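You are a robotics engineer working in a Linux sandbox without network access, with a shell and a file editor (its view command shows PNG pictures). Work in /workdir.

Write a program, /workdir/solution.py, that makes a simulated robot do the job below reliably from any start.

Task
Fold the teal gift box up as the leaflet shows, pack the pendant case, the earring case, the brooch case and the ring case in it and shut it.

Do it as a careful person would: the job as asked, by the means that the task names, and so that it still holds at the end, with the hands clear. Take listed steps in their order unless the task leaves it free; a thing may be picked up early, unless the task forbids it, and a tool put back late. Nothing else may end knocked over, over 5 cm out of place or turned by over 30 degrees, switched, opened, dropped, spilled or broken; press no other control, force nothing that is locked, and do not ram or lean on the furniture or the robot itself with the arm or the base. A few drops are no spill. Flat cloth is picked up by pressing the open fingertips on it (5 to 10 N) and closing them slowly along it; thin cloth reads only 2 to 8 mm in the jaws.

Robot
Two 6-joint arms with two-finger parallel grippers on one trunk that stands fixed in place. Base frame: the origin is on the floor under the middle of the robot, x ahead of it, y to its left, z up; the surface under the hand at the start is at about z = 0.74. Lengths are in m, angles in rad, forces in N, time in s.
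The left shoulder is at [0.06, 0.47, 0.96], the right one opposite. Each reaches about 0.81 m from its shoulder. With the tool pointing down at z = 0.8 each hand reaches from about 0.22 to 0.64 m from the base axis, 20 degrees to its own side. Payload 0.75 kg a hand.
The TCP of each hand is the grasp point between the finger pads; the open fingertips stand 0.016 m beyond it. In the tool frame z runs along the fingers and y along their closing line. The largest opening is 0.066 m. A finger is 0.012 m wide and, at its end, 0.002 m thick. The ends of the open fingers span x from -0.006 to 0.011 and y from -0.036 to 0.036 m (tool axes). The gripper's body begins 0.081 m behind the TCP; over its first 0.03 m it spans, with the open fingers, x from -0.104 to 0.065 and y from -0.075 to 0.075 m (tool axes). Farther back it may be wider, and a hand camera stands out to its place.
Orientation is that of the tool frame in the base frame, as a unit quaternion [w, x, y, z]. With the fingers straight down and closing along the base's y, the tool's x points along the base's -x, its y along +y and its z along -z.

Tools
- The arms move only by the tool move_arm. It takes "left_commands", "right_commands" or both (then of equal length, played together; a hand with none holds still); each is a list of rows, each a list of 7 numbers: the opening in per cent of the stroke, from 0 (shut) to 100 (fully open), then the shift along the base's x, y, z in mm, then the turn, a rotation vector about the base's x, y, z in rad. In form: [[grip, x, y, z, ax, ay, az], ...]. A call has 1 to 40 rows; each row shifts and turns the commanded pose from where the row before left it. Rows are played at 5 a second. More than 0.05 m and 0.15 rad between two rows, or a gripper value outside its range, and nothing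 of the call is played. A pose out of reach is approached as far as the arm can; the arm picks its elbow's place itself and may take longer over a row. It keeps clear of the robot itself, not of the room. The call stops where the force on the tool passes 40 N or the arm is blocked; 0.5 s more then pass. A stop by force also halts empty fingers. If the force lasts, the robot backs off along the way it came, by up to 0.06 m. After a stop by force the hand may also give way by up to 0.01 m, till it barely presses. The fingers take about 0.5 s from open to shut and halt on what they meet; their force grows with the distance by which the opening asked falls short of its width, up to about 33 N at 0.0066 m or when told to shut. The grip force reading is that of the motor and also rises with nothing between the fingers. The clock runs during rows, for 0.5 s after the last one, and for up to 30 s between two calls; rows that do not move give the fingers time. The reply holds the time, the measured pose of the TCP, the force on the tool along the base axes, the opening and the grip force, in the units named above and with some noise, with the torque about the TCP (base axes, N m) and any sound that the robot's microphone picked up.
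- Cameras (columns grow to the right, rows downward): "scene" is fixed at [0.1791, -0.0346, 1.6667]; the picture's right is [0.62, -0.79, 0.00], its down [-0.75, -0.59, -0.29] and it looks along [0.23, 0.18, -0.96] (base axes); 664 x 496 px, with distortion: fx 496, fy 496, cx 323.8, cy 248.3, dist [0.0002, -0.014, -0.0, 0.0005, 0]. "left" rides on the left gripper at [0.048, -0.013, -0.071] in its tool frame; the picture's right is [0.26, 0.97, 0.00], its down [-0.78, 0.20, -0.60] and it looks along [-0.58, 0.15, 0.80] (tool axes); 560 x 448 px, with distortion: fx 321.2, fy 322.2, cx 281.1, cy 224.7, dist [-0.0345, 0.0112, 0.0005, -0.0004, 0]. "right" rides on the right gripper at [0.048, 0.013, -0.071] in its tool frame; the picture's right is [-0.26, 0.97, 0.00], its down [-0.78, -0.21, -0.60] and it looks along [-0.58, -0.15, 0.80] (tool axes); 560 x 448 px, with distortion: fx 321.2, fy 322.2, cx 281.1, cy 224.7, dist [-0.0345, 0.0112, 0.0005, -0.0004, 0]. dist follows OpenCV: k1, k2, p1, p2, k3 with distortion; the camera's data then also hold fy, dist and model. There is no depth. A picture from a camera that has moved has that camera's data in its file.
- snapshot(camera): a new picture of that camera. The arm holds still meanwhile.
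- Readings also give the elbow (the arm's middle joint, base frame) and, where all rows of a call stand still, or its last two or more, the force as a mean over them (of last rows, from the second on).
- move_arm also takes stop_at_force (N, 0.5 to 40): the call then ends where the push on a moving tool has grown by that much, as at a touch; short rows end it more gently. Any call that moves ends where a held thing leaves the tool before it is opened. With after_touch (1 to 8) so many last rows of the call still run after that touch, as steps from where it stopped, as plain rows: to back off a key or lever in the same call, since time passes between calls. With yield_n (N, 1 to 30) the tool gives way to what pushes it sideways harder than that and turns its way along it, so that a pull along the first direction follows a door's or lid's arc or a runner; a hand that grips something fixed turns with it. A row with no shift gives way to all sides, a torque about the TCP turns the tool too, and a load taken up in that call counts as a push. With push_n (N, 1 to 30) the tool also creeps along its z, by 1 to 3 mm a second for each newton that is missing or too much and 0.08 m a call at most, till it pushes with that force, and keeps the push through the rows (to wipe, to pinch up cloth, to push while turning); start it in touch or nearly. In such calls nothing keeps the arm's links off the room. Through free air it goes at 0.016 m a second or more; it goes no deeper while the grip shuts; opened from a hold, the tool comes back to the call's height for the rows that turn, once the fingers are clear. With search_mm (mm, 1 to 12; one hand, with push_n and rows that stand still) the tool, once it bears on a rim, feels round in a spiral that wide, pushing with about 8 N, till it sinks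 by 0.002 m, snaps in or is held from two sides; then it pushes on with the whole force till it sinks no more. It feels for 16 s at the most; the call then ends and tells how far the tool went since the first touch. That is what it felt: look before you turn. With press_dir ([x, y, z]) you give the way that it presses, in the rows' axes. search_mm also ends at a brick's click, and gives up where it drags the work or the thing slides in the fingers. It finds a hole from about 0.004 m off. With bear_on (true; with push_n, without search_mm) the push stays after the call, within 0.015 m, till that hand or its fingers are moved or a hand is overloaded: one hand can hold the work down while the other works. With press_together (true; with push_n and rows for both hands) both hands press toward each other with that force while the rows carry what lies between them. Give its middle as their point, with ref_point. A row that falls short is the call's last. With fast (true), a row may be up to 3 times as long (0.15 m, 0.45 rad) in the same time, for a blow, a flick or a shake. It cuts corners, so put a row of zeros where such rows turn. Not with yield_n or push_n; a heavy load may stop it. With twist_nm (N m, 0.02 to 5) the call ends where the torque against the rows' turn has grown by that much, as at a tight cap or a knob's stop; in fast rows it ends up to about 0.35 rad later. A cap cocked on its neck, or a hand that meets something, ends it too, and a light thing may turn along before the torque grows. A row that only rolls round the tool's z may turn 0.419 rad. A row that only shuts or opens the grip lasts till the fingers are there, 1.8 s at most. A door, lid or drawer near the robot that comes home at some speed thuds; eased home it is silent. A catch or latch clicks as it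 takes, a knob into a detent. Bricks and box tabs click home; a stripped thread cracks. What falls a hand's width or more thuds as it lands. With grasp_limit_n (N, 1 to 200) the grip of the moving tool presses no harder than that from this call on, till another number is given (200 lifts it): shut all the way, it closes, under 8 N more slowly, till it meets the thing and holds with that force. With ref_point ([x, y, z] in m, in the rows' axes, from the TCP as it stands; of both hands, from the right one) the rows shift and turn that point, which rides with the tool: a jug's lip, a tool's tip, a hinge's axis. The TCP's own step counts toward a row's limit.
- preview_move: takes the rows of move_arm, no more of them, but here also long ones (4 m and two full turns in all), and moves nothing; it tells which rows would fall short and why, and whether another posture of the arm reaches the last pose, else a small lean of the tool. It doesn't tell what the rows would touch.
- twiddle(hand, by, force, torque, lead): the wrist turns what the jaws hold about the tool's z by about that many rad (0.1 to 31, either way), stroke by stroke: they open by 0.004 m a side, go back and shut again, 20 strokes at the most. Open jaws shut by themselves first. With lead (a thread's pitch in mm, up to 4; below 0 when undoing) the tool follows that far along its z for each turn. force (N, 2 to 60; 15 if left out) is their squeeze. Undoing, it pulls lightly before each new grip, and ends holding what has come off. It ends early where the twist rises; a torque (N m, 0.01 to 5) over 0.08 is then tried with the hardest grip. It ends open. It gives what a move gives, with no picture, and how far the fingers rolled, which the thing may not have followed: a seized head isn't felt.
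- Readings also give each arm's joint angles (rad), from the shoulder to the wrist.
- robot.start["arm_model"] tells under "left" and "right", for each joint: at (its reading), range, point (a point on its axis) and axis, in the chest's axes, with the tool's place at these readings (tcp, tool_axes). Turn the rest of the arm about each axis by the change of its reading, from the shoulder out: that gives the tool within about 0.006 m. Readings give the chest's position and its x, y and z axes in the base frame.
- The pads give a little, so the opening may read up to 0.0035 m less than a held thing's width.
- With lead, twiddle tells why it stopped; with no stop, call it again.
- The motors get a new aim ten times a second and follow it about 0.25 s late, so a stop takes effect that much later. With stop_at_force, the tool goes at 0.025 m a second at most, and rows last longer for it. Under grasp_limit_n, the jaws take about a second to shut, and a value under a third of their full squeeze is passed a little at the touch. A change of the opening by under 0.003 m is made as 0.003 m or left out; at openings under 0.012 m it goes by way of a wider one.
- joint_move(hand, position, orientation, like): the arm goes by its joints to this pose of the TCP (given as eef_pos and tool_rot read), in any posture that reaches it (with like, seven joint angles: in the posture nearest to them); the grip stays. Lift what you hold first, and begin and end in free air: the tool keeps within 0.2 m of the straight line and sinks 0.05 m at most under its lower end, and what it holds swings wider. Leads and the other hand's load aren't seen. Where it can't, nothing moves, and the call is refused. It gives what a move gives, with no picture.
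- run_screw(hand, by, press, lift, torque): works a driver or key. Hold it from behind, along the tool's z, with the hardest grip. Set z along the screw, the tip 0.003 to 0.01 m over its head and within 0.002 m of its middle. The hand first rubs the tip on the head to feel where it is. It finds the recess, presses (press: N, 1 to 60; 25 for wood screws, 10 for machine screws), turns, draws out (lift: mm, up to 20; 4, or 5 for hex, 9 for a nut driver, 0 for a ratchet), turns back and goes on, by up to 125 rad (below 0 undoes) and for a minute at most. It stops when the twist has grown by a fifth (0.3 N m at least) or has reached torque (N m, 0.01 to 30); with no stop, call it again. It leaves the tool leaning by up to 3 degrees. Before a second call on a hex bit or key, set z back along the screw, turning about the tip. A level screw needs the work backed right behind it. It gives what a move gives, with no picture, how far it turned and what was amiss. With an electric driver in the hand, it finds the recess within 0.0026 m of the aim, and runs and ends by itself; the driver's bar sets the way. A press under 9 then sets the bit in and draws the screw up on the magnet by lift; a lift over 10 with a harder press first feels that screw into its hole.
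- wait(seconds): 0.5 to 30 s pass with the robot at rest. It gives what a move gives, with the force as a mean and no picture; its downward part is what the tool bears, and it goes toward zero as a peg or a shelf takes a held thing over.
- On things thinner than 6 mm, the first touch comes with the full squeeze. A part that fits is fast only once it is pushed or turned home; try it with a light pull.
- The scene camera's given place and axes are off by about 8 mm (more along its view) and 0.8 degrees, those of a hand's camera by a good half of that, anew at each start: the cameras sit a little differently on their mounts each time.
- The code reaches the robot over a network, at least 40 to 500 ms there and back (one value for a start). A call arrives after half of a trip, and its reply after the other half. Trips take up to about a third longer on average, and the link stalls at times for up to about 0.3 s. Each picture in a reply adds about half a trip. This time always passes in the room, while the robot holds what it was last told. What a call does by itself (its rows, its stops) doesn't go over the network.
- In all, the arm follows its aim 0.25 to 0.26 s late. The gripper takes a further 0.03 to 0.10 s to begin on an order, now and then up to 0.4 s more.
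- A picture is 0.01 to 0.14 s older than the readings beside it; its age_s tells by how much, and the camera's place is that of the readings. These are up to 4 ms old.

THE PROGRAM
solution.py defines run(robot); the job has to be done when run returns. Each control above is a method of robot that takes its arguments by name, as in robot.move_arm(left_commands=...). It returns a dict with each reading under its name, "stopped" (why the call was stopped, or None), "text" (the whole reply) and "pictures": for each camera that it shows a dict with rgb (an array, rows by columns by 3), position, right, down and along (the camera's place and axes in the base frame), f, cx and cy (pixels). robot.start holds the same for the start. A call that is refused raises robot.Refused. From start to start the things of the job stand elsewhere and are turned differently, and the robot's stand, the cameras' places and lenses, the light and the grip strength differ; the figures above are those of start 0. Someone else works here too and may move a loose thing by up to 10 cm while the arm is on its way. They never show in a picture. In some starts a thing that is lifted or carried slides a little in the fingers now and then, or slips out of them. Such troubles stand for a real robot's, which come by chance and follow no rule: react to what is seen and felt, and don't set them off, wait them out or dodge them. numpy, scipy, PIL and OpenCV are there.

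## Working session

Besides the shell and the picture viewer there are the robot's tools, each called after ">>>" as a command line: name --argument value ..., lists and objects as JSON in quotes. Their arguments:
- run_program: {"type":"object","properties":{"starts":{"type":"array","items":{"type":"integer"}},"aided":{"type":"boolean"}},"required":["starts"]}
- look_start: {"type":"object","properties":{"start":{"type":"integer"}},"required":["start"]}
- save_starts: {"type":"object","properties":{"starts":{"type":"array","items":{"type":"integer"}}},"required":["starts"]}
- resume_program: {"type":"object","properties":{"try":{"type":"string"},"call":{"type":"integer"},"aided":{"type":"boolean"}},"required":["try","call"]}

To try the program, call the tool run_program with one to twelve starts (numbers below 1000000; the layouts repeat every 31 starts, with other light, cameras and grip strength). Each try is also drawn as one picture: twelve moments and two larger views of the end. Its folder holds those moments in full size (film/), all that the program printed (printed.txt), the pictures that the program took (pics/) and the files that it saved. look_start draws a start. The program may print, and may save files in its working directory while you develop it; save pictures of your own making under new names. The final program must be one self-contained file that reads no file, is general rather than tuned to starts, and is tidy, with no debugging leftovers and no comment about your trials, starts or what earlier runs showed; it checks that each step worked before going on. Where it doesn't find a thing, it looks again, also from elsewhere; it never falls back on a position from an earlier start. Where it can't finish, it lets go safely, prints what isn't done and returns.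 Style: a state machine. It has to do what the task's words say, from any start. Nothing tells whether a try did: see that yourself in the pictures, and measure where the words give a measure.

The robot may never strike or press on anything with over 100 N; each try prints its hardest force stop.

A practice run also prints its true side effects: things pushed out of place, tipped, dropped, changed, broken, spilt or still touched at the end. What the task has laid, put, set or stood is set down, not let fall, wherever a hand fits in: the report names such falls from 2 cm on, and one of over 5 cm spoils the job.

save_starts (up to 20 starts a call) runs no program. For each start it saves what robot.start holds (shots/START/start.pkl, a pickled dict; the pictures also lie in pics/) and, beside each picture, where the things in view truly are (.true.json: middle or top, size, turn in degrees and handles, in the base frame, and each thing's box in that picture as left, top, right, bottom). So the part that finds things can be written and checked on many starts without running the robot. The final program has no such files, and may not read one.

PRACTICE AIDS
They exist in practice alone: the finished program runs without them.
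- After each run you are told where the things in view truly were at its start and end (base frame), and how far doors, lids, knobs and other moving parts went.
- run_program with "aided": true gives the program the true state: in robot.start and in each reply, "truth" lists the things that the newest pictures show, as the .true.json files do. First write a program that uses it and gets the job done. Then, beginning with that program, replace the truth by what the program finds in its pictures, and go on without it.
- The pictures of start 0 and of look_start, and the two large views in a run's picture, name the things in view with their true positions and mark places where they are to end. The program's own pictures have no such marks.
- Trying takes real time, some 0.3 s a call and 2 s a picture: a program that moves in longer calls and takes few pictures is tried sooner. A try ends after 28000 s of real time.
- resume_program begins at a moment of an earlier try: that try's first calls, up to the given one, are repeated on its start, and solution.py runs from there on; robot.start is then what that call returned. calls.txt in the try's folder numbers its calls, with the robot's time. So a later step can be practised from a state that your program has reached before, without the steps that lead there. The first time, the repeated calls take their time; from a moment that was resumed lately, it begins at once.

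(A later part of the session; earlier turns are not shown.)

```bash
cd /workdir && wc -l src/*.py && cat src/g_steps.py
```

```text
   344 src/a_geom.py
   454 src/b_vision.py
   272 src/c_motion.py
   303 src/d_plan.py
   244 src/e_strokes.py
   249 src/f_acts.py
   408 src/g_steps.py
   147 src/h_job.py
  2421 total


# ---------------------------------------------------------------- folding

HOLD = 15.0                                # how hard the other hand bears on the blank, in N
LIFT_PRESS, LIFT_SQUEEZE = 21, 16
PITCHES = degrees(0, -15, 15, -30, 30, cost=0.006)
DWELL = 4.0                                # how long a crease is kept bent for it to take its set, in s
# For each kind of panel: how far it is bent, and the least angle at which it has to rest afterwards.
BENDS = {"side": (149, 75), "ear": (152, 72), "front": (80, 25), "wing": (163, 86), "flap": (112, 42), "back": (91, 18)}


def kind_of(crease):
    return crease.split()[-1]


def set_after(angle):
    """The angle that a crease springs back to after it was bent this far."""
    return 0.6 * angle - 4 * DEG


def holding(strokes, xs, ys, z=3, wall=None):
    """The holds on a grid of spots (in mm) that stay clear of the card while these strokes fold it."""
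    return holds_on(product(xs, ys, [z]), [key.angles for key in strokes[0].keys], wall) if strokes else []


def holding_sides(strokes, angles, ys):
    """Such holds on top of the side walls, which an arm reaches from farther off than the floor."""
    holds = []
    for wall in standing_walls(angles)[:2]:
        x, _, z = carry(fold_frame(wall, angles), edge_at(LENGTH["side"], angles[wall], 0)
                        + CARD * radial(angles[wall] + SQUARE)) / MM
        holds += holding(strokes, [x], ys, z, wall)
    for hold in holds:
        hold.cost += 0.1
    return holds


def expect(belief, **angles):
    for name, angle in angles.items():
        belief.guess(name, angle, 8 * DEG)


def lifting(crease, angles):
    flat = [name for name in PANELS if angles.get(name, 0.0) < 7 * DEG]
    shift = 35 if kind_of(crease) == "side" else 15
    strokes = choices(partial(lift_keys, crease), angles, flat, u=millimetres(0, -shift, shift),
                      pitch=degrees(0, -15, 15, -30, 30, cost=0.01), flip=FLIPS)
    return Task(f"lift the {crease}", [crease], strokes, [], lift)


def lift(rig, plan):
    side, hand, belief = plan.side, rig.hands[plan.side], rig.belief
    make_way(rig, side, belief.box() @ plan.stroke.poses[0])
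    keys = reach_for(rig, side, plan.stroke)
    tips = [TIP + plan.stroke.make.args[-1] * finger * keys[0].opening / 2 * EY for finger in (OUTER, INNER)]

    def stand(key, force):
        """Returns how much too high the outer and the inner fingertip read."""
        follow(rig, side, pushing([key], -force * EZ), 0.025)
        rig.bear(side, force)
        return (carry(rig.pose(side), tips) - carry(rig.aim(side), tips))[:, 2]

    follow(rig, side, keys[1:2])
    rig.settle(side)
    misses = np.array([stand(keys[2], 11)[0], stand(keys[3], 11)[1]])
    outer, inner = stand(plan.stroke.make(belief.angles(), misses)[4], LIFT_PRESS)
    keys = plan.stroke.make(belief.angles(), misses - (outer - inner, 0))
    follow(rig, side, pushing(keys[4:6], hand.push), 0.025)
    rig.grip(side, 0.0, grasp_limit_n=LIFT_SQUEEZE)
    follow(rig, side, pushing(shut_on(keys[6:-2]), hand.push), 0.035)
    rig.grip(side, hand.width + 3.5 * MM, grasp_limit_n=200)
    follow(rig, side, keys[-2:], 0.04)
    belief.disturb(6 * MM)
    expect(belief, **{plan.task.creases[0]: 15 * DEG})


def sweeping(creases, angles):
    crease, kind = creases[0], kind_of(creases[0])
    shift, away = 30 if kind in ("side", "front") else 15, np.sign(PANELS[crease].axis[1])
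    strokes = choices(partial(sweep_keys, creases, BENDS[kind][0] * DEG), angles, creases,
                      u=millimetres(0, -shift, shift), lean=degrees(22, 32, best=28), pitch=PITCHES, flip=FLIPS)
    spots = {"side": (away * np.array([58, 25]), (0, -42, 42, -85, 85)), "front": ((0, -40, 40), (0, 40)),
             "wing": (away * np.array([50, 10]), (150, 180, 210)), "flap": ((0, -30, 30), (120, 140))}[kind]
    holds = holding(strokes, *spots) + (holding_sides(strokes, angles, [0]) if kind == "front" else [])
    return Task(f"fold the {crease} up", list(creases[::2]), strokes, [holds], sweep)


def sweep(rig, plan):
    side, crease = plan.side, plan.task.creases[0]
    press(rig, OTHER[side], plan.holds[0], HOLD)
    keys = reach_for(rig, side, plan.stroke)
    rest = set_after(keys[-1].angles[crease])
    follow(rig, side, [keys[1]._replace(pose=shifted(keys[1].pose, 5 * MM * EZ))])
    rig.settle(side)
    follow_held(rig, side, keys[1:], 0.04)
    rig.wait(DWELL)
    follow_held(rig, side, pushing([key for key in keys[:1:-1] if key.angles[crease] > rest - 15 * DEG], NO_PUSH), 0.06)
    rig.back_off(side, 0.045)
    unpress(rig, OTHER[side])
    expect(rig.belief, **{crease: rest})
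    for name in borne_by([crease]):
        rig.belief.loosen(name, 5 * DEG)


def twisting(ear, angles):
    strokes = choices(partial(ear_keys, ear, BENDS["ear"][0] * DEG), angles, [ear, PANELS[ear].parent],
                      pitch=degrees(0, -15, 15), flip=FLIPS)
    holds = holding(strokes, (0, -62, 62), (-135, -88, 0, 88, 130)) + holding_sides(strokes, angles, (-52, 0, 52))
    return Task(f"fold the {ear} in", [ear], strokes, [holds], partial(bend, 12.0, HOLD, DWELL))


def crimping(angles):
    strokes = choices(crimp_keys, angles, ROLL, u=millimetres(0, -30, 30), pitch=PITCHES, flip=FLIPS)
    holds = holding(strokes, (0, -35, 35), [45]) + holding(strokes, (0, -62, 62), [90]) + holding_sides(strokes, angles, (-25, 25))
    return Task("crease the inner wall", ["inner", "front"], strokes, [holds], partial(bend, 200.0, HOLD, DWELL))


def raising(angles):
    wings = ["left wing", "right wing"]
    strokes = choices(back_keys, angles, wings, wing=dict.fromkeys(wings, 0.0), along=millimetres(155, 170, best=170),
                      lean=degrees(0, 15), share={0.3: 0.05, 0.5: 0.0}, flip=FLIPS)
    holds = holding(strokes, (0, -45, 45), [-28]) + holding(strokes, (0, -55, 55), RIM[1:2], RIM[2], "front")
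    return Task("raise the back wall", ["back"], strokes, [holds], partial(bend, 8.0, 22.0, 0.5))


def bend(squeeze, force, dwell, rig, plan):
    """Take a panel by its faces, carry it through the stroke and back to where its crease will rest, and let go."""
    side, crease = plan.side, plan.task.creases[0]
    press(rig, OTHER[side], plan.holds[0], force)
    keys = reach_for(rig, side, plan.stroke)
    turning = np.argmax([key.angles[crease] for key in keys]) + 1
    follow(rig, side, keys[:2])
    if rig.grip(side, 0.0, grasp_limit_n=squeeze) > 7 * MM:
        raise Trouble(f"the fingers did not close on the {crease}")
    follow(rig, side, shut_on(keys[2:turning]), 0.06)
    rig.wait(dwell)
    follow(rig, side, shut_on(keys[turning:]), 0.08)
    rig.grip(side, keys[0].opening, grasp_limit_n=200)
    rig.back_off(side, 0.04)
    unpress(rig, OTHER[side])
    expect(rig.belief, **{name: keys[-1].angles[name] for name in plan.task.creases})


def rolling(angles):
    ears = ["left front ear", "right front ear"]
    strokes = choices(roll_keys, angles, [*ROLL, *ears], u=millimetres(0, -15, 15, -30, 30), lean=degrees(32, best=32),
                      pitch=PITCHES, flip=FLIPS)
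    on_top = holds_on(product((-68, 68), [-60], [46.5]), [strokes[0].keys[-1].angles], "front") if strokes else []
    holds = holding(strokes, (0, -25, 25), [48]) + holding_sides(strokes, angles, (0, 30))
    return Task("fold the inner wall down", ["front", "inner"], strokes, [holds, on_top], roll)


def roll(rig, plan):
    """Roll the front over its ears, pinch it and latch it; if it does not latch, let it unroll gently."""
    side, other, belief = plan.side, OTHER[plan.side], rig.belief
    press(rig, other, plan.holds[0], 18.0)
    keys = reach_for(rig, side, plan.stroke)
    follow_held(rig, side, keys[1:7], 0.04)
    follow_held(rig, side, keys[7:], 0.012)
    if pinch(rig, side) and latch(rig, side, plan.holds[1]):
        rig.grip(side, FORK)
        rig.back_off(side, 0.05)
        belief.lock_front()
    else:
        if not rig.holder:
            press(rig, other, plan.holds[0], 18.0, look=False)
        follow(rig, side, pushing(keys[::-1], NO_PUSH), 0.06)
        expect(belief, front=52 * DEG, top=25 * DEG, inner=68 * DEG)
    unpress(rig, other)
    belief.disturb(5 * MM)


def pinch(rig, side):
    """Squeeze the rolled wall flat; each time the fingers ease off they sink to a better hold. Returns if it is."""
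    for _ in range(5):
        width = rig.grip(side, 0.0)
        if width < 10 * MM:
            return True
        rig.grip(side, width + 5 * MM)
    return False


def latch(rig, side, hold):
    """The other hand presses on the wall top while this one pinches by fits. Returns whether the tabs clicked home."""
    other, rig.sounds = OTHER[side], ""
    expect(rig.belief, front=SQUARE, top=58 * DEG, inner=122 * DEG)
    unpress(rig, other)
    press(rig, other, hold, 24.0, look=False)
    for force in (24, 24, 27, 30, 33, 33, 33):
        rig.bear(other, force)
        rig.grip(side, 13 * MM)
        rig.grip(side, 0.0)
        if rig.sounds.count("click") >= 2:
            return True
    unpress(rig, other)
    return False


def step_for(crease, angles):
    """What has to be done next to a crease, as a maker of that task; None if it is folded."""
    kind, angle = kind_of(crease), angles[crease]
    if kind == "side" and any(angles[ear] > 30 * DEG for ear in borne_by([crease])[1:]):
        return None
    if angle < BENDS[kind][1] * DEG:
        if kind == "ear":
            return partial(twisting, crease, angles)
        if kind == "back":
            return partial(raising, angles)
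        creases = ROLL if kind == "front" else (crease,)
        if sum(angles[name] for name in creases) < 6 * DEG:
            return partial(lifting, creases[-1], angles)
        return partial(sweeping, creases, angles)
    if kind == "front" and not is_latched(angles):
        return partial(crimping if angles["inner"] < 22 * DEG else rolling, angles)
    return None


FOLDS = [("left side", "right side"), ("left front ear", "right front ear", "left back ear", "right back ear"),
         ("front",), ("left wing", "right wing", "flap"), ("back",)]


def folding_steps(angles):
    """The steps that are open in the first stage of the folding that is not done."""
    for stage in FOLDS:
        steps = [step for step in (step_for(crease, angles) for crease in stage) if step]
        if steps:
            return steps
    return []


# ---------------------------------------------------------------- packing

def spot_cases(rig, picture, names, reach=0.14, least=0.8):
    """Look for cases near where they were last seen, and note where they are. Returns the names of those found."""
    belief, room, found = rig.belief, rig.room, []
    for name in names:
        last = place_of(belief.box() @ belief.packed[name]) if name in belief.packed else room.cases.get(name)
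        place, score = find_case(belief, picture, name, *(((0.4, -0.05), 0.36) if last is None else (last, reach)))
        if score > (0.88 if last is None else least):
            period = SQUARE if CASES[name][0] == CASES[name][1] else np.pi
            place[2] -= 0 if last is None else period * np.round((place[2] - last[2]) / period)
            in_box = inverse(belief.box()) @ placed(place)
            belief.packed.pop(name, None)
            if lies_inside(name, in_box):
                belief.packed[name] = in_box
            else:
                room.cases[name] = place
            found.append(name)
    room.measure()
    return found


def locate(rig, name):
    """Find a case, and note where the other loose ones lie."""
    loose = [other for other in CASES if other not in rig.belief.packed or other == name]
    if name in spot_cases(rig, overlook(rig), loose):
        return
    for near in (rig.room.cases.get(name, (0.42, -0.14)), rig.belief["place"]):
        for picture in views_of(rig, np.r_[near[:2], TABLE_Z], ("right", "left"), (0, 25)):
            rig.belief.packed.pop(name, None)
            rig.room.cases[name] = np.r_[near[:2], 0.0]
            if name in spot_cases(rig, picture, [name], 0.2):
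                return
    raise Trouble(f"the {name} is not to be seen")


class Transfer(Stroke):
    """One way to pack a case: how the fingers come down round it, how they hold it, and where it goes."""

    def __init__(self, pick, grasp, slot, *how):
        super().__init__(partial(setting_keys, slot, grasp), *how)
        self.pick, self.grasp, self.slot = pick, grasp, slot


def packing(rig, name):
    belief, angles, case = rig.belief, rig.belief.angles(), placed(rig.room.cases[name])
    packed = [case_points(other, at) for other, at in belief.packed.items()]
    in_box = np.concatenate([card_points(angles, CREASES), *packed])
    around = np.concatenate([carry(belief.box(), in_box)] + [
        case_points(other, placed(at)) for other, at in rig.room.cases.items() if other not in (name, *belief.packed)])
    turns = np.arange(4) * SQUARE if CASES[name][0] == CASES[name][1] else (0, np.pi)
    slots = [frame(turn(yaw * EZ), (x * (CASES[name][0] + 7 * MM), y, 0))
             for x, y, yaw in product((-1, 1), (-22 * MM, 25 * MM), turns)]
    slots = [slot for slot in slots if all(cdist(case_points(name, slot), points).min() > 4 * MM for points in packed)]
    strokes = []
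    pitches, skews = degrees(0, -15, 15, -28, 28, -40, 40), degrees(0, -22, 22, cost=0.01)
    for axis, pitch, skew, flip in product((0, 1), pitches, skews, FLIPS):
        grasp = grasp_key(name, axis, pitch, flip)
        needed = grasp.opening / np.cos(skew) + 0.015 * abs(np.tan(skew))
        pick = Key(frame(turn(skew * EZ)) @ grasp.pose, min(needed + 7 * MM, STROKE))
        pose = case @ pick.pose
        sides = [side for side in SIDES if rig.hands[side].chain.room(rig.solve(side, pose)) > 0.1]
        if (sides and needed < STROKE and rig.room.hand_fits(hand_corners(pose, 0)[:8 * len(PALM)])
                and clearance(pose, pick.opening, around, around) > 0):
            strokes += [Transfer(pick, grasp, slot, angles, pitches[pitch] + skews[skew], sides) for slot in slots
                        if clearance(slot @ grasp.pose, grasp.opening, in_box, in_box) > -0.5 * MM]
    return Task(f"pack the {name}", [], strokes, [], partial(pack, name))


def pack(name, rig, plan):
    side, belief, before = plan.side, rig.belief, rig.room.cases[name]
    pick, grasp = plan.stroke.pick, plan.stroke.grasp

    def over_case(height):
        return rig.within_reach(side, shifted(placed(rig.room.cases[name]) @ pick.pose, height * EZ))

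    park(rig, OTHER[side])
    rig.travel(side, over_case(0.06), STROKE)
    if not spot_cases(rig, rig.picture(side), [name], 0.02, 0.55) or abs(rig.room.cases[name][2] - before[2]) > 0.3:
        raise Trouble(f"the {name} has moved")
    rig.move(side, Key(over_case(0.022), pick.opening))
    rig.settle(side)
    rig.move(side, over_case(0), speed=0.04)
    if abs(rig.grip(side, 0.0) - grasp.opening + 7.5 * MM) > 4.5 * MM:
        raise Trouble(f"the fingers missed the {name}")
    try:
        keys, belief.loaded = shut_on(plan.stroke.keys), side
        rig.travel(side, rig.within_reach(side, belief.box() @ keys[0].pose), margin=0.018)
        confirm(rig, side)
        follow(rig, side, keys[:1])
        rig.settle(side)
        follow(rig, side, keys[1:] + [keys[-1]._replace(push=-3 * EZ)], 0.04)
    except Trouble:
        if rig.hands[side].width > grasp.opening / 2:
            rig.travel(side, over_case(0), margin=0.018)
        raise
    finally:
        belief.loaded = None
    rig.move(side, Key(rig.aim(side), 0.0))
    rig.grip(side, grasp.opening)
    follow(rig, side, plan.stroke.keys[::-1])
    belief.packed[name] = plan.stroke.slot
    check_packed(rig, side, list(CASES)[::-1] if len(belief.packed) == len(CASES) else [name])


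def check_packed(rig, side, names):
    """See these cases in the box; one that does not show there counts as loose again."""
    belief = rig.belief
    while names:
        name = names[0]
        for picture in views_of(rig, (belief.box() @ belief.packed[name])[:3, 3], (side, OTHER[side]), (0, 25)):
            found = spot_cases(rig, picture, names, 0.03, 0.55) if take_in(belief, picture) is not None else []
            names = [other for other in names if other not in found]
            if name in found:
                break
        else:
            del belief.packed[names.pop(0)]


# ---------------------------------------------------------------- shutting

def shutting(angles):
    strokes = choices(lid_keys, angles, COVER, u=millimetres(0), lean=degrees(28, best=28), pitch=PITCHES, flip=FLIPS)
    fronts = choices(front_keys, angles, PANELS, u=millimetres(0), lean=degrees(38, 46, best=40), pitch=PITCHES,
                     flip=FLIPS)
    return Task("shut the lid", ["lid", "back", "flap"], strokes, [fronts], shut)


def shut(rig, plan):
    """One hand brings the lid over; the other holds the box meanwhile, then folds the flap in behind the front wall."""
    belief, side, front, hold = rig.belief, plan.side, OTHER[plan.side], plan.holds[0]
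    press(rig, front, hold, 22.0)
    keys = plan.stroke.make(belief.angles())
    rig.travel(side, belief.box() @ keys[0].pose, keys[0].opening)
    follow(rig, side, keys[1:-2])
    follow(rig, front, [Key(shifted(hold.poses[0], np.array(way) * MM), 0.0) for way in (0, (0, -8, 8), (0, -40, 35))])
    follow(rig, side, keys[-2:], 0.04)
    box, last = belief.box(), keys[-1]
    for name, angle, spread in (("back", SQUARE, 1), ("lid", last.angles["lid"], 4), ("flap", belief.angle("flap"), 4),
                                ("left back ear", SQUARE, 1), ("right back ear", SQUARE, 1)):
        belief.guess(name, angle, spread * DEG)
    belief.disturb(4 * MM)
    take_in(belief, rig.picture(front), searches=[(0.0, 0.0)])
    angles = belief.angles()
    back, lid, flap = (angles[name] for name in COVER)

    def on_flap(lid_angle, flap_angle):
        return tuck_keys([(back, lid_angle, flap_angle)], *hold.make.args, angles)[0]

    def on_lid(angle, down, forward):
        key = lowered(last, angle + last.angles["lid"] - lid, np.array([0, -forward, -down]))
        return Key(box @ key.pose, key.opening, box[:3, :3] @ key.push)

    def together(key, angle, down):
        rig.move_both({front: on_box(rig, [key]), side: [on_lid(angle, down, key.push[1])]}, 0.025)

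    key, out = on_flap(lid, flap), panel_frames(np.eye(4), angles)["flap"][:3, :3] @ -EZ
    follow(rig, front, [Key(shifted(key.pose, way), 0.0) for way in (0.012 * out - 0.02 * EY, 0.006 * out)], 0.06)
    rig.settle(front)
    for i, stage in enumerate(np.linspace((lid, flap), (lid + 3 * DEG, 118 * DEG), 6)):
        key = on_flap(*stage)
        together(key, *((lid, 4) if i < 2 else (lid - 1.5 * DEG, 0)))
    drop = carry(key.pose, TIP)[2] - 48 * MM
    key = key._replace(pose=shifted(key.pose, (0, -0.15 * drop, -drop)), push=key.push - 1.5 * EZ)
    together(key, lid + 0.4 * DEG * drop / MM - 2 * DEG, 0)
    together(key, 80 * DEG, 6)
    together(Key(shifted(key.pose, (0, -0.014, 0.003)), 0.0), 81 * DEG, 8)
    follow(rig, front, [Key(shifted(key.pose, (0, -0.05, 0.035)), 0.0)])
    rig.move(side, on_lid(88 * DEG, 12, 3), on_lid(93 * DEG, 15, 3), speed=0.02)
    rig.move(side, rig.aim(side), shifted(rig.aim(side), box[:3, :3] @ (0, 0.003, 0.008)), speed=0.02)
    rig.back_off(side, 0.05)
    belief.disturb(4 * MM)
    expect(belief, back=88 * DEG, lid=93 * DEG, flap=87 * DEG)


def is_shut(angles):
    return angles["back"] > 80 * DEG and angles["back"] + angles["lid"] > 175 * DEG
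```

```bash
cd /workdir && cat x1.py && cat L && W=170 ./L 1 200 072_start31 | head -120
```

```text
Job.SETBACKS=9; Job.TRIES=1; PICS=False
TODO=['inner','left wing','right wing','flap','left side','right side']
def open_steps(job):
    while TODO:
        c=TODO.pop(0); ang=job.rig.belief.angles()
        if np.isfinite(best_plan(job.rig, lifting(c, ang), job.rig.belief.box()[None]).score): return [partial(lifting,c,ang)]
        say('skip',c)
    return []
Job.open_steps=open_steps
_pa=plan_any
def plan_any(rig,makers,content): return _pa(rig,makers,-9)
_lk=lift_keys
def lift_keys(crease,u,pitch,flip,angles,misses=(0.,0.)):
    if misses[0]: say('   misses',np.array(misses)*1000)
    return _lk(crease,u,pitch,flip,angles,misses)
#!/bin/bash
# L [from] [to] [run-glob]: full log of the last run, short lines
d=$(ls -d /workdir/runs/${3:-*} | tail -1)
awk -v a=${1:-0} -v b=${2:-9999} '{n=($1=="!")?$2+0:$1+0} (n>=a && n<=b) || $1=="END" || $1 !~ /^[0-9!]/' $d/log.txt | grep -v "== choose" | sed -E 's/ T [0-9]+ [-0-9]+ 74[12]//; s/ +/ /g' | cut -c1-${W:-170}
 2 case s pend 1.00 [355.6 -55.6 159.6] ([0.354, -0.055, 0.752], -20.0, 0)
 2 case s earr 0.97 [431.4 -89.3 149. ] ([0.428, -0.088, 0.752], -30.0, 0)
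 2 case s broo 1.00 [389.4 17.8 152.8] ([0.386, 0.018, 0.752], -27.0, 0)
 2 case s ring 1.00 [463. -16.7 164.5] ([0.461, -0.015, 0.752], -16.0, 0)
 5 look r ok 210/251 0.98 B 373 237 y-90.5 | y-91 t0 
 7 look r ok 201/220 0.99 B 373 235 y-90.5 | y-91 t0 
 9 look r ok 310/336 0.98 B 373 234 y-90.6 | y-91 t0 
 11 look r ok 279/299 0.98 B 373 235 y-90.5 | y-91 t0 
 14 look r ok 172/198 0.99 B 373 235 y-90.5 | y-91 t0 
 17 look l ok 152/161 0.98 B 371 238 y-90.4 | y-91 t0 
 19 look l ok 163/175 0.99 B 372 236 y-90.4 | y-91 t0 
 21 look l ok 207/210 0.98 B 372 236 y-90.4 | y-91 t0 
 23 look l ok 295/323 0.98 B 372 236 y-90.4 | y-91 t0 
 26 look l ok 199/231 0.99 B 372 236 y-90.4 | y-91 t0 
 29 look s ok 286/319 0.96 B 372 236 y-90.4 | y-91 t0 
 29 case s pend 1.00 [359.2 -53.4 160.3] ([0.354, -0.055, 0.752], -20.0, 0)
 29 case s earr 0.98 [435.3 -86.7 149.5] ([0.428, -0.088, 0.752], -30.0, 0)
 29 case s broo 1.00 [392.6 20.2 153.3] ([0.386, 0.018, 0.752], -27.0, 0)
 29 case s ring 1.00 [466.4 -13.8 165.2] ([0.461, -0.015, 0.752], -16.0, 0)
skip inner
 29 PLAN 0s lift the left wing left 0.27 [-0.015, 0.0, 1.0] [] 
 31 look l ok 42/46 0.99 B 373 237 y-90.5 | y-91 t0 Lw 0 
 32 f [0] l [-91 164 8] miss [ 0.1 -0.1 -0.5] F [0 2 1] w 59.0 | y-91 t0 Lw 0
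 33 f [0] l [-91 163 4] miss [-0.5 -1.4 1.4] F [-1 -4 22] w 59.0 | y-91 t0 Lw 0
 34 f [0] l [-91 163 4] miss [-0.3 -1.3 1.1] F [-3 -8 13] w 58.8 | y-91 t0 Lw 0
 misses [1.6 1.2]
 35 f [0] l [-91 163 3] miss [-0.3 -0.6 -0.5] F [-1 -1 28] w 58.8 | y-91 t0 Lw 0
 misses [1.7 1.2]
 36 f [0] l [-89 163 3] miss [-0.8 -0.9 -0.5] F [-3 -6 22] w 52.5 | y-91 t0 Lw 0
 37 grip 16 l [-89 163 3] miss [-0.9 -1. -0.3] F [-4 -6 18] w 50.7 | y-91 t0 Lw 1
 38 f [47] l [-77 160 7] miss [ 5.6 -4.4 -7.9] F [ 1 -4 11] w 9.6 | y-90 t0 Lw 7
 39 grip 200 l [-81 159 8] miss [ 2.2 -4.9 -7.2] F [ 0 -2 13] w 12.2 | y-90 t0 Lw 7
 40 f [47] l [-94 162 47] miss [-2.4 -1.6 -2.1] F [ 0 0 -3] w 65.5 | y-90 t0 Lw 7
 42 look l ok 92/92 0.99 B 375 236 y-90.1 Lw 7 ['Lw 3(8,3)'] | y-90 t0 Lw 7 
 42 PLAN 0s lift the right wing left 0.10 [0.015, 0.262, -1.0] [] 
 44 look l ok 46/48 0.99 B 375 236 y-90.1 | y-90 t0 Rw 0 
 45 f [0] l [ 92 164 10] miss [ 1.1 -0.4 0.1] F [-6 -6 2] w 58.5 | y-90 t0 Rw 0
 49 f [0] l [ 90 163 6] miss [-0.9 -0.8 1.7] F [-9 -9 15] w 57.7 | y-90 t0 Rw 0
 50 f [0] l [ 91 163 5] miss [-0.6 -0.9 0.4] F [ 3 -1 17] w 59.0 | y-90 t0 Rw 0
 misses [1.7 0.7]
 51 f [0] l [ 90 163 4] miss [-0.7 -1.3 -0. ] F [-4 -7 19] w 58.8 | y-90 t0 Rw 0
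 misses [1.9 0.7]
 52 f [0] l [ 89 163 4] miss [ 0.8 -0.7 -0.6] F [ 3 1 23] w 52.8 | y-90 t0 Rw 1
 53 grip 16 l [ 88 163 4] miss [ 0.5 -0.7 -0.4] F [ 3 0 22] w 51.5 | y-90 t0 Rw 2
 54 f [47] l [ 74 163 5] miss [ -8.6 -0.6 -10.8] F [ 0 3 12] w 0.0 | y-92 t0 Rw 1
 ! 55 move_arm ["left hand out of reach, approached as far as the arm can: row 1 (row 1: the arm can't take that pose from this posture; short by 0.0 m and 0.052 rad)"]
 56 grip 200 l [ 76 164 8] miss [-0.5 0.5 -0.2] F [ 1 3 -1] w 3.9 | y-92 t0 Rw 1
 57 f [47] l [ 89 164 47] miss [-2.5 -0.1 -3.1] F [ 0 0 -3] w 66.0 | y-90 t0 Rw 2
 59 look l ok 113/113 0.99 B 375 237 y-89.6 Rw 3 ['Rw 0(2,2)'] | y-90 t0 Rw 2 
skip flap
 59 PLAN 0s lift the left side left 0.40 [0.0, 0.0, 1.0] [] 
 61 look l ok 114/115 0.99 B 376 238 y-89.6 | y-90 t0 Ls 0 
 62 f [0] l [-100 3 11] miss [0.4 3.4 1.8] F [0 2 2] w 66.0 | y-90 t0 Ls 0
 66 f [0] l [-101 -1 3] miss [-1.5 -0.6 0.4] F [-1 -2 17] w 66.0 | y-90 t0 Ls 0
 67 f [0] l [-101 0 3] miss [-1.2 -0.3 0.2] F [-3 -7 14] w 65.8 | y-90 t0 Ls 0
 misses [0.7 0.2]
 68 f [0] l [-101 0 2] miss [-1.3 -0.2 -0. ] F [-1 -1 21] w 65.8 | y-90 t0 Ls 0
 misses [0.2 0.2]
 69 f [0] l [-99 0 2] miss [-2.4 -0.2 -0.1] F [-5 -5 20] w 59.3 | y-90 t0 Ls 0
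 70 grip 16 l [-99 0 2] miss [-1.9 0. -0.2] F [-5 -5 23] w 57.7 | y-90 t0 Ls 0
 71 f [47] l [-91 -3 8] miss [-0.5 -3.1 -8.4] F [-3 -3 2] w 15.1 | y-90 t0 Ls 6
 72 grip 200 l [-91 -3 9] miss [-0.5 -3. -8.1] F [-2 -2 5] w 17.7 | y-90 t0 Ls 6
 73 f [47] l [-97 2 50] miss [-1.4 2.2 0.3] F [ 1 3 -3] w 65.8 | y-90 t0 Ls 6
 75 look l ok 116/123 0.99 B 380 232 y-89.6 Ls 5 ['Ls 3(8,6)'] | y-90 t0 Ls 6 
 75 PLAN 0s lift the right side left 0.30 [0.035, 0.0, -1.0] [] 
 77 look l ok 121/129 0.99 B 377 232 y-89.7 | y-90 t0 Rs 0 
 78 f [0] l [ 99 -34 10] miss [-1. 0.8 1.2] F [-4 -3 2] w 65.8 | y-90 t0 Rs 0
 82 f [0] l [ 98 -36 4] miss [-2. -0.8 0.7] F [-9 -6 13] w 65.0 | y-90 t0 Rs 0
 83 f [0] l [ 98 -35 3] miss [-1.7 -0.3 -0.6] F [ 0 -1 21] w 66.0 | y-90 t0 Rs 0
 misses [0.6 0. ]
 84 f [0] l [ 98 -35 2] miss [-1.7 -0.2 -0.2] F [-4 -4 21] w 65.8 | y-90 t0 Rs 0
 misses [1.1 0. ]
 85 f [0] l [ 96 -35 2] miss [-0.4 0.3 -0. ] F [ 5 1 25] w 60.6 | y-90 t0 Rs 1
 86 grip 16 l [ 96 -35 2] miss [-0.6 0.3 0.1] F [ 3 1 24] w 60.3 | y-90 t0 Rs 1
 87 f [47] l [ 83 -38 4] miss [ -7.3 -3.1 -13.1] F [1 1 4] w 0.0 | y-89 t0 Rs 14
 88 grip 200 l [ 84 -38 5] miss [ -6.5 -3.3 -12.5] F [3 2 8] w 3.1 | y-90 t0 Rs 14
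 89 f [47] l [ 97 -36 49] miss [ 1.3 -0.7 -1. ] F [ 1 2 -4] w 65.5 | y-90 t0 Rs 14
 91 look l ok 58/65 0.99 B 374 237 y-89.8 Rs 23 ['Rs 45(13,18)', 'Rs 33(8,6)'] | y-90 t0 Rs 14 OFF [('Rs', 23, '14')]
Traceback (most recent call last):
 File "solution.py", line 2542, in run
 try: job.run()
 ~~~~~~~^^
 File "solution.py", line 2299, in run
 self.report()
 ~~~~~~~~~~~^^
 File "solution.py", line 2417, in report
 print(f"Not done: {', '.join(undone)} ({self.troubles[-1]})." if undone else "The box is folded, packed and shut.")
 ~~~~~~~~~~~~~^^^^
IndexError: list index out of range

END 92 {} [] Ls 6 Rs 14? LF 0 RF 0? LB 0 RB 0? fr 1 top -0 in 0 bk -0 lid 0? Lw 7 Rw 2? flap 0?
```

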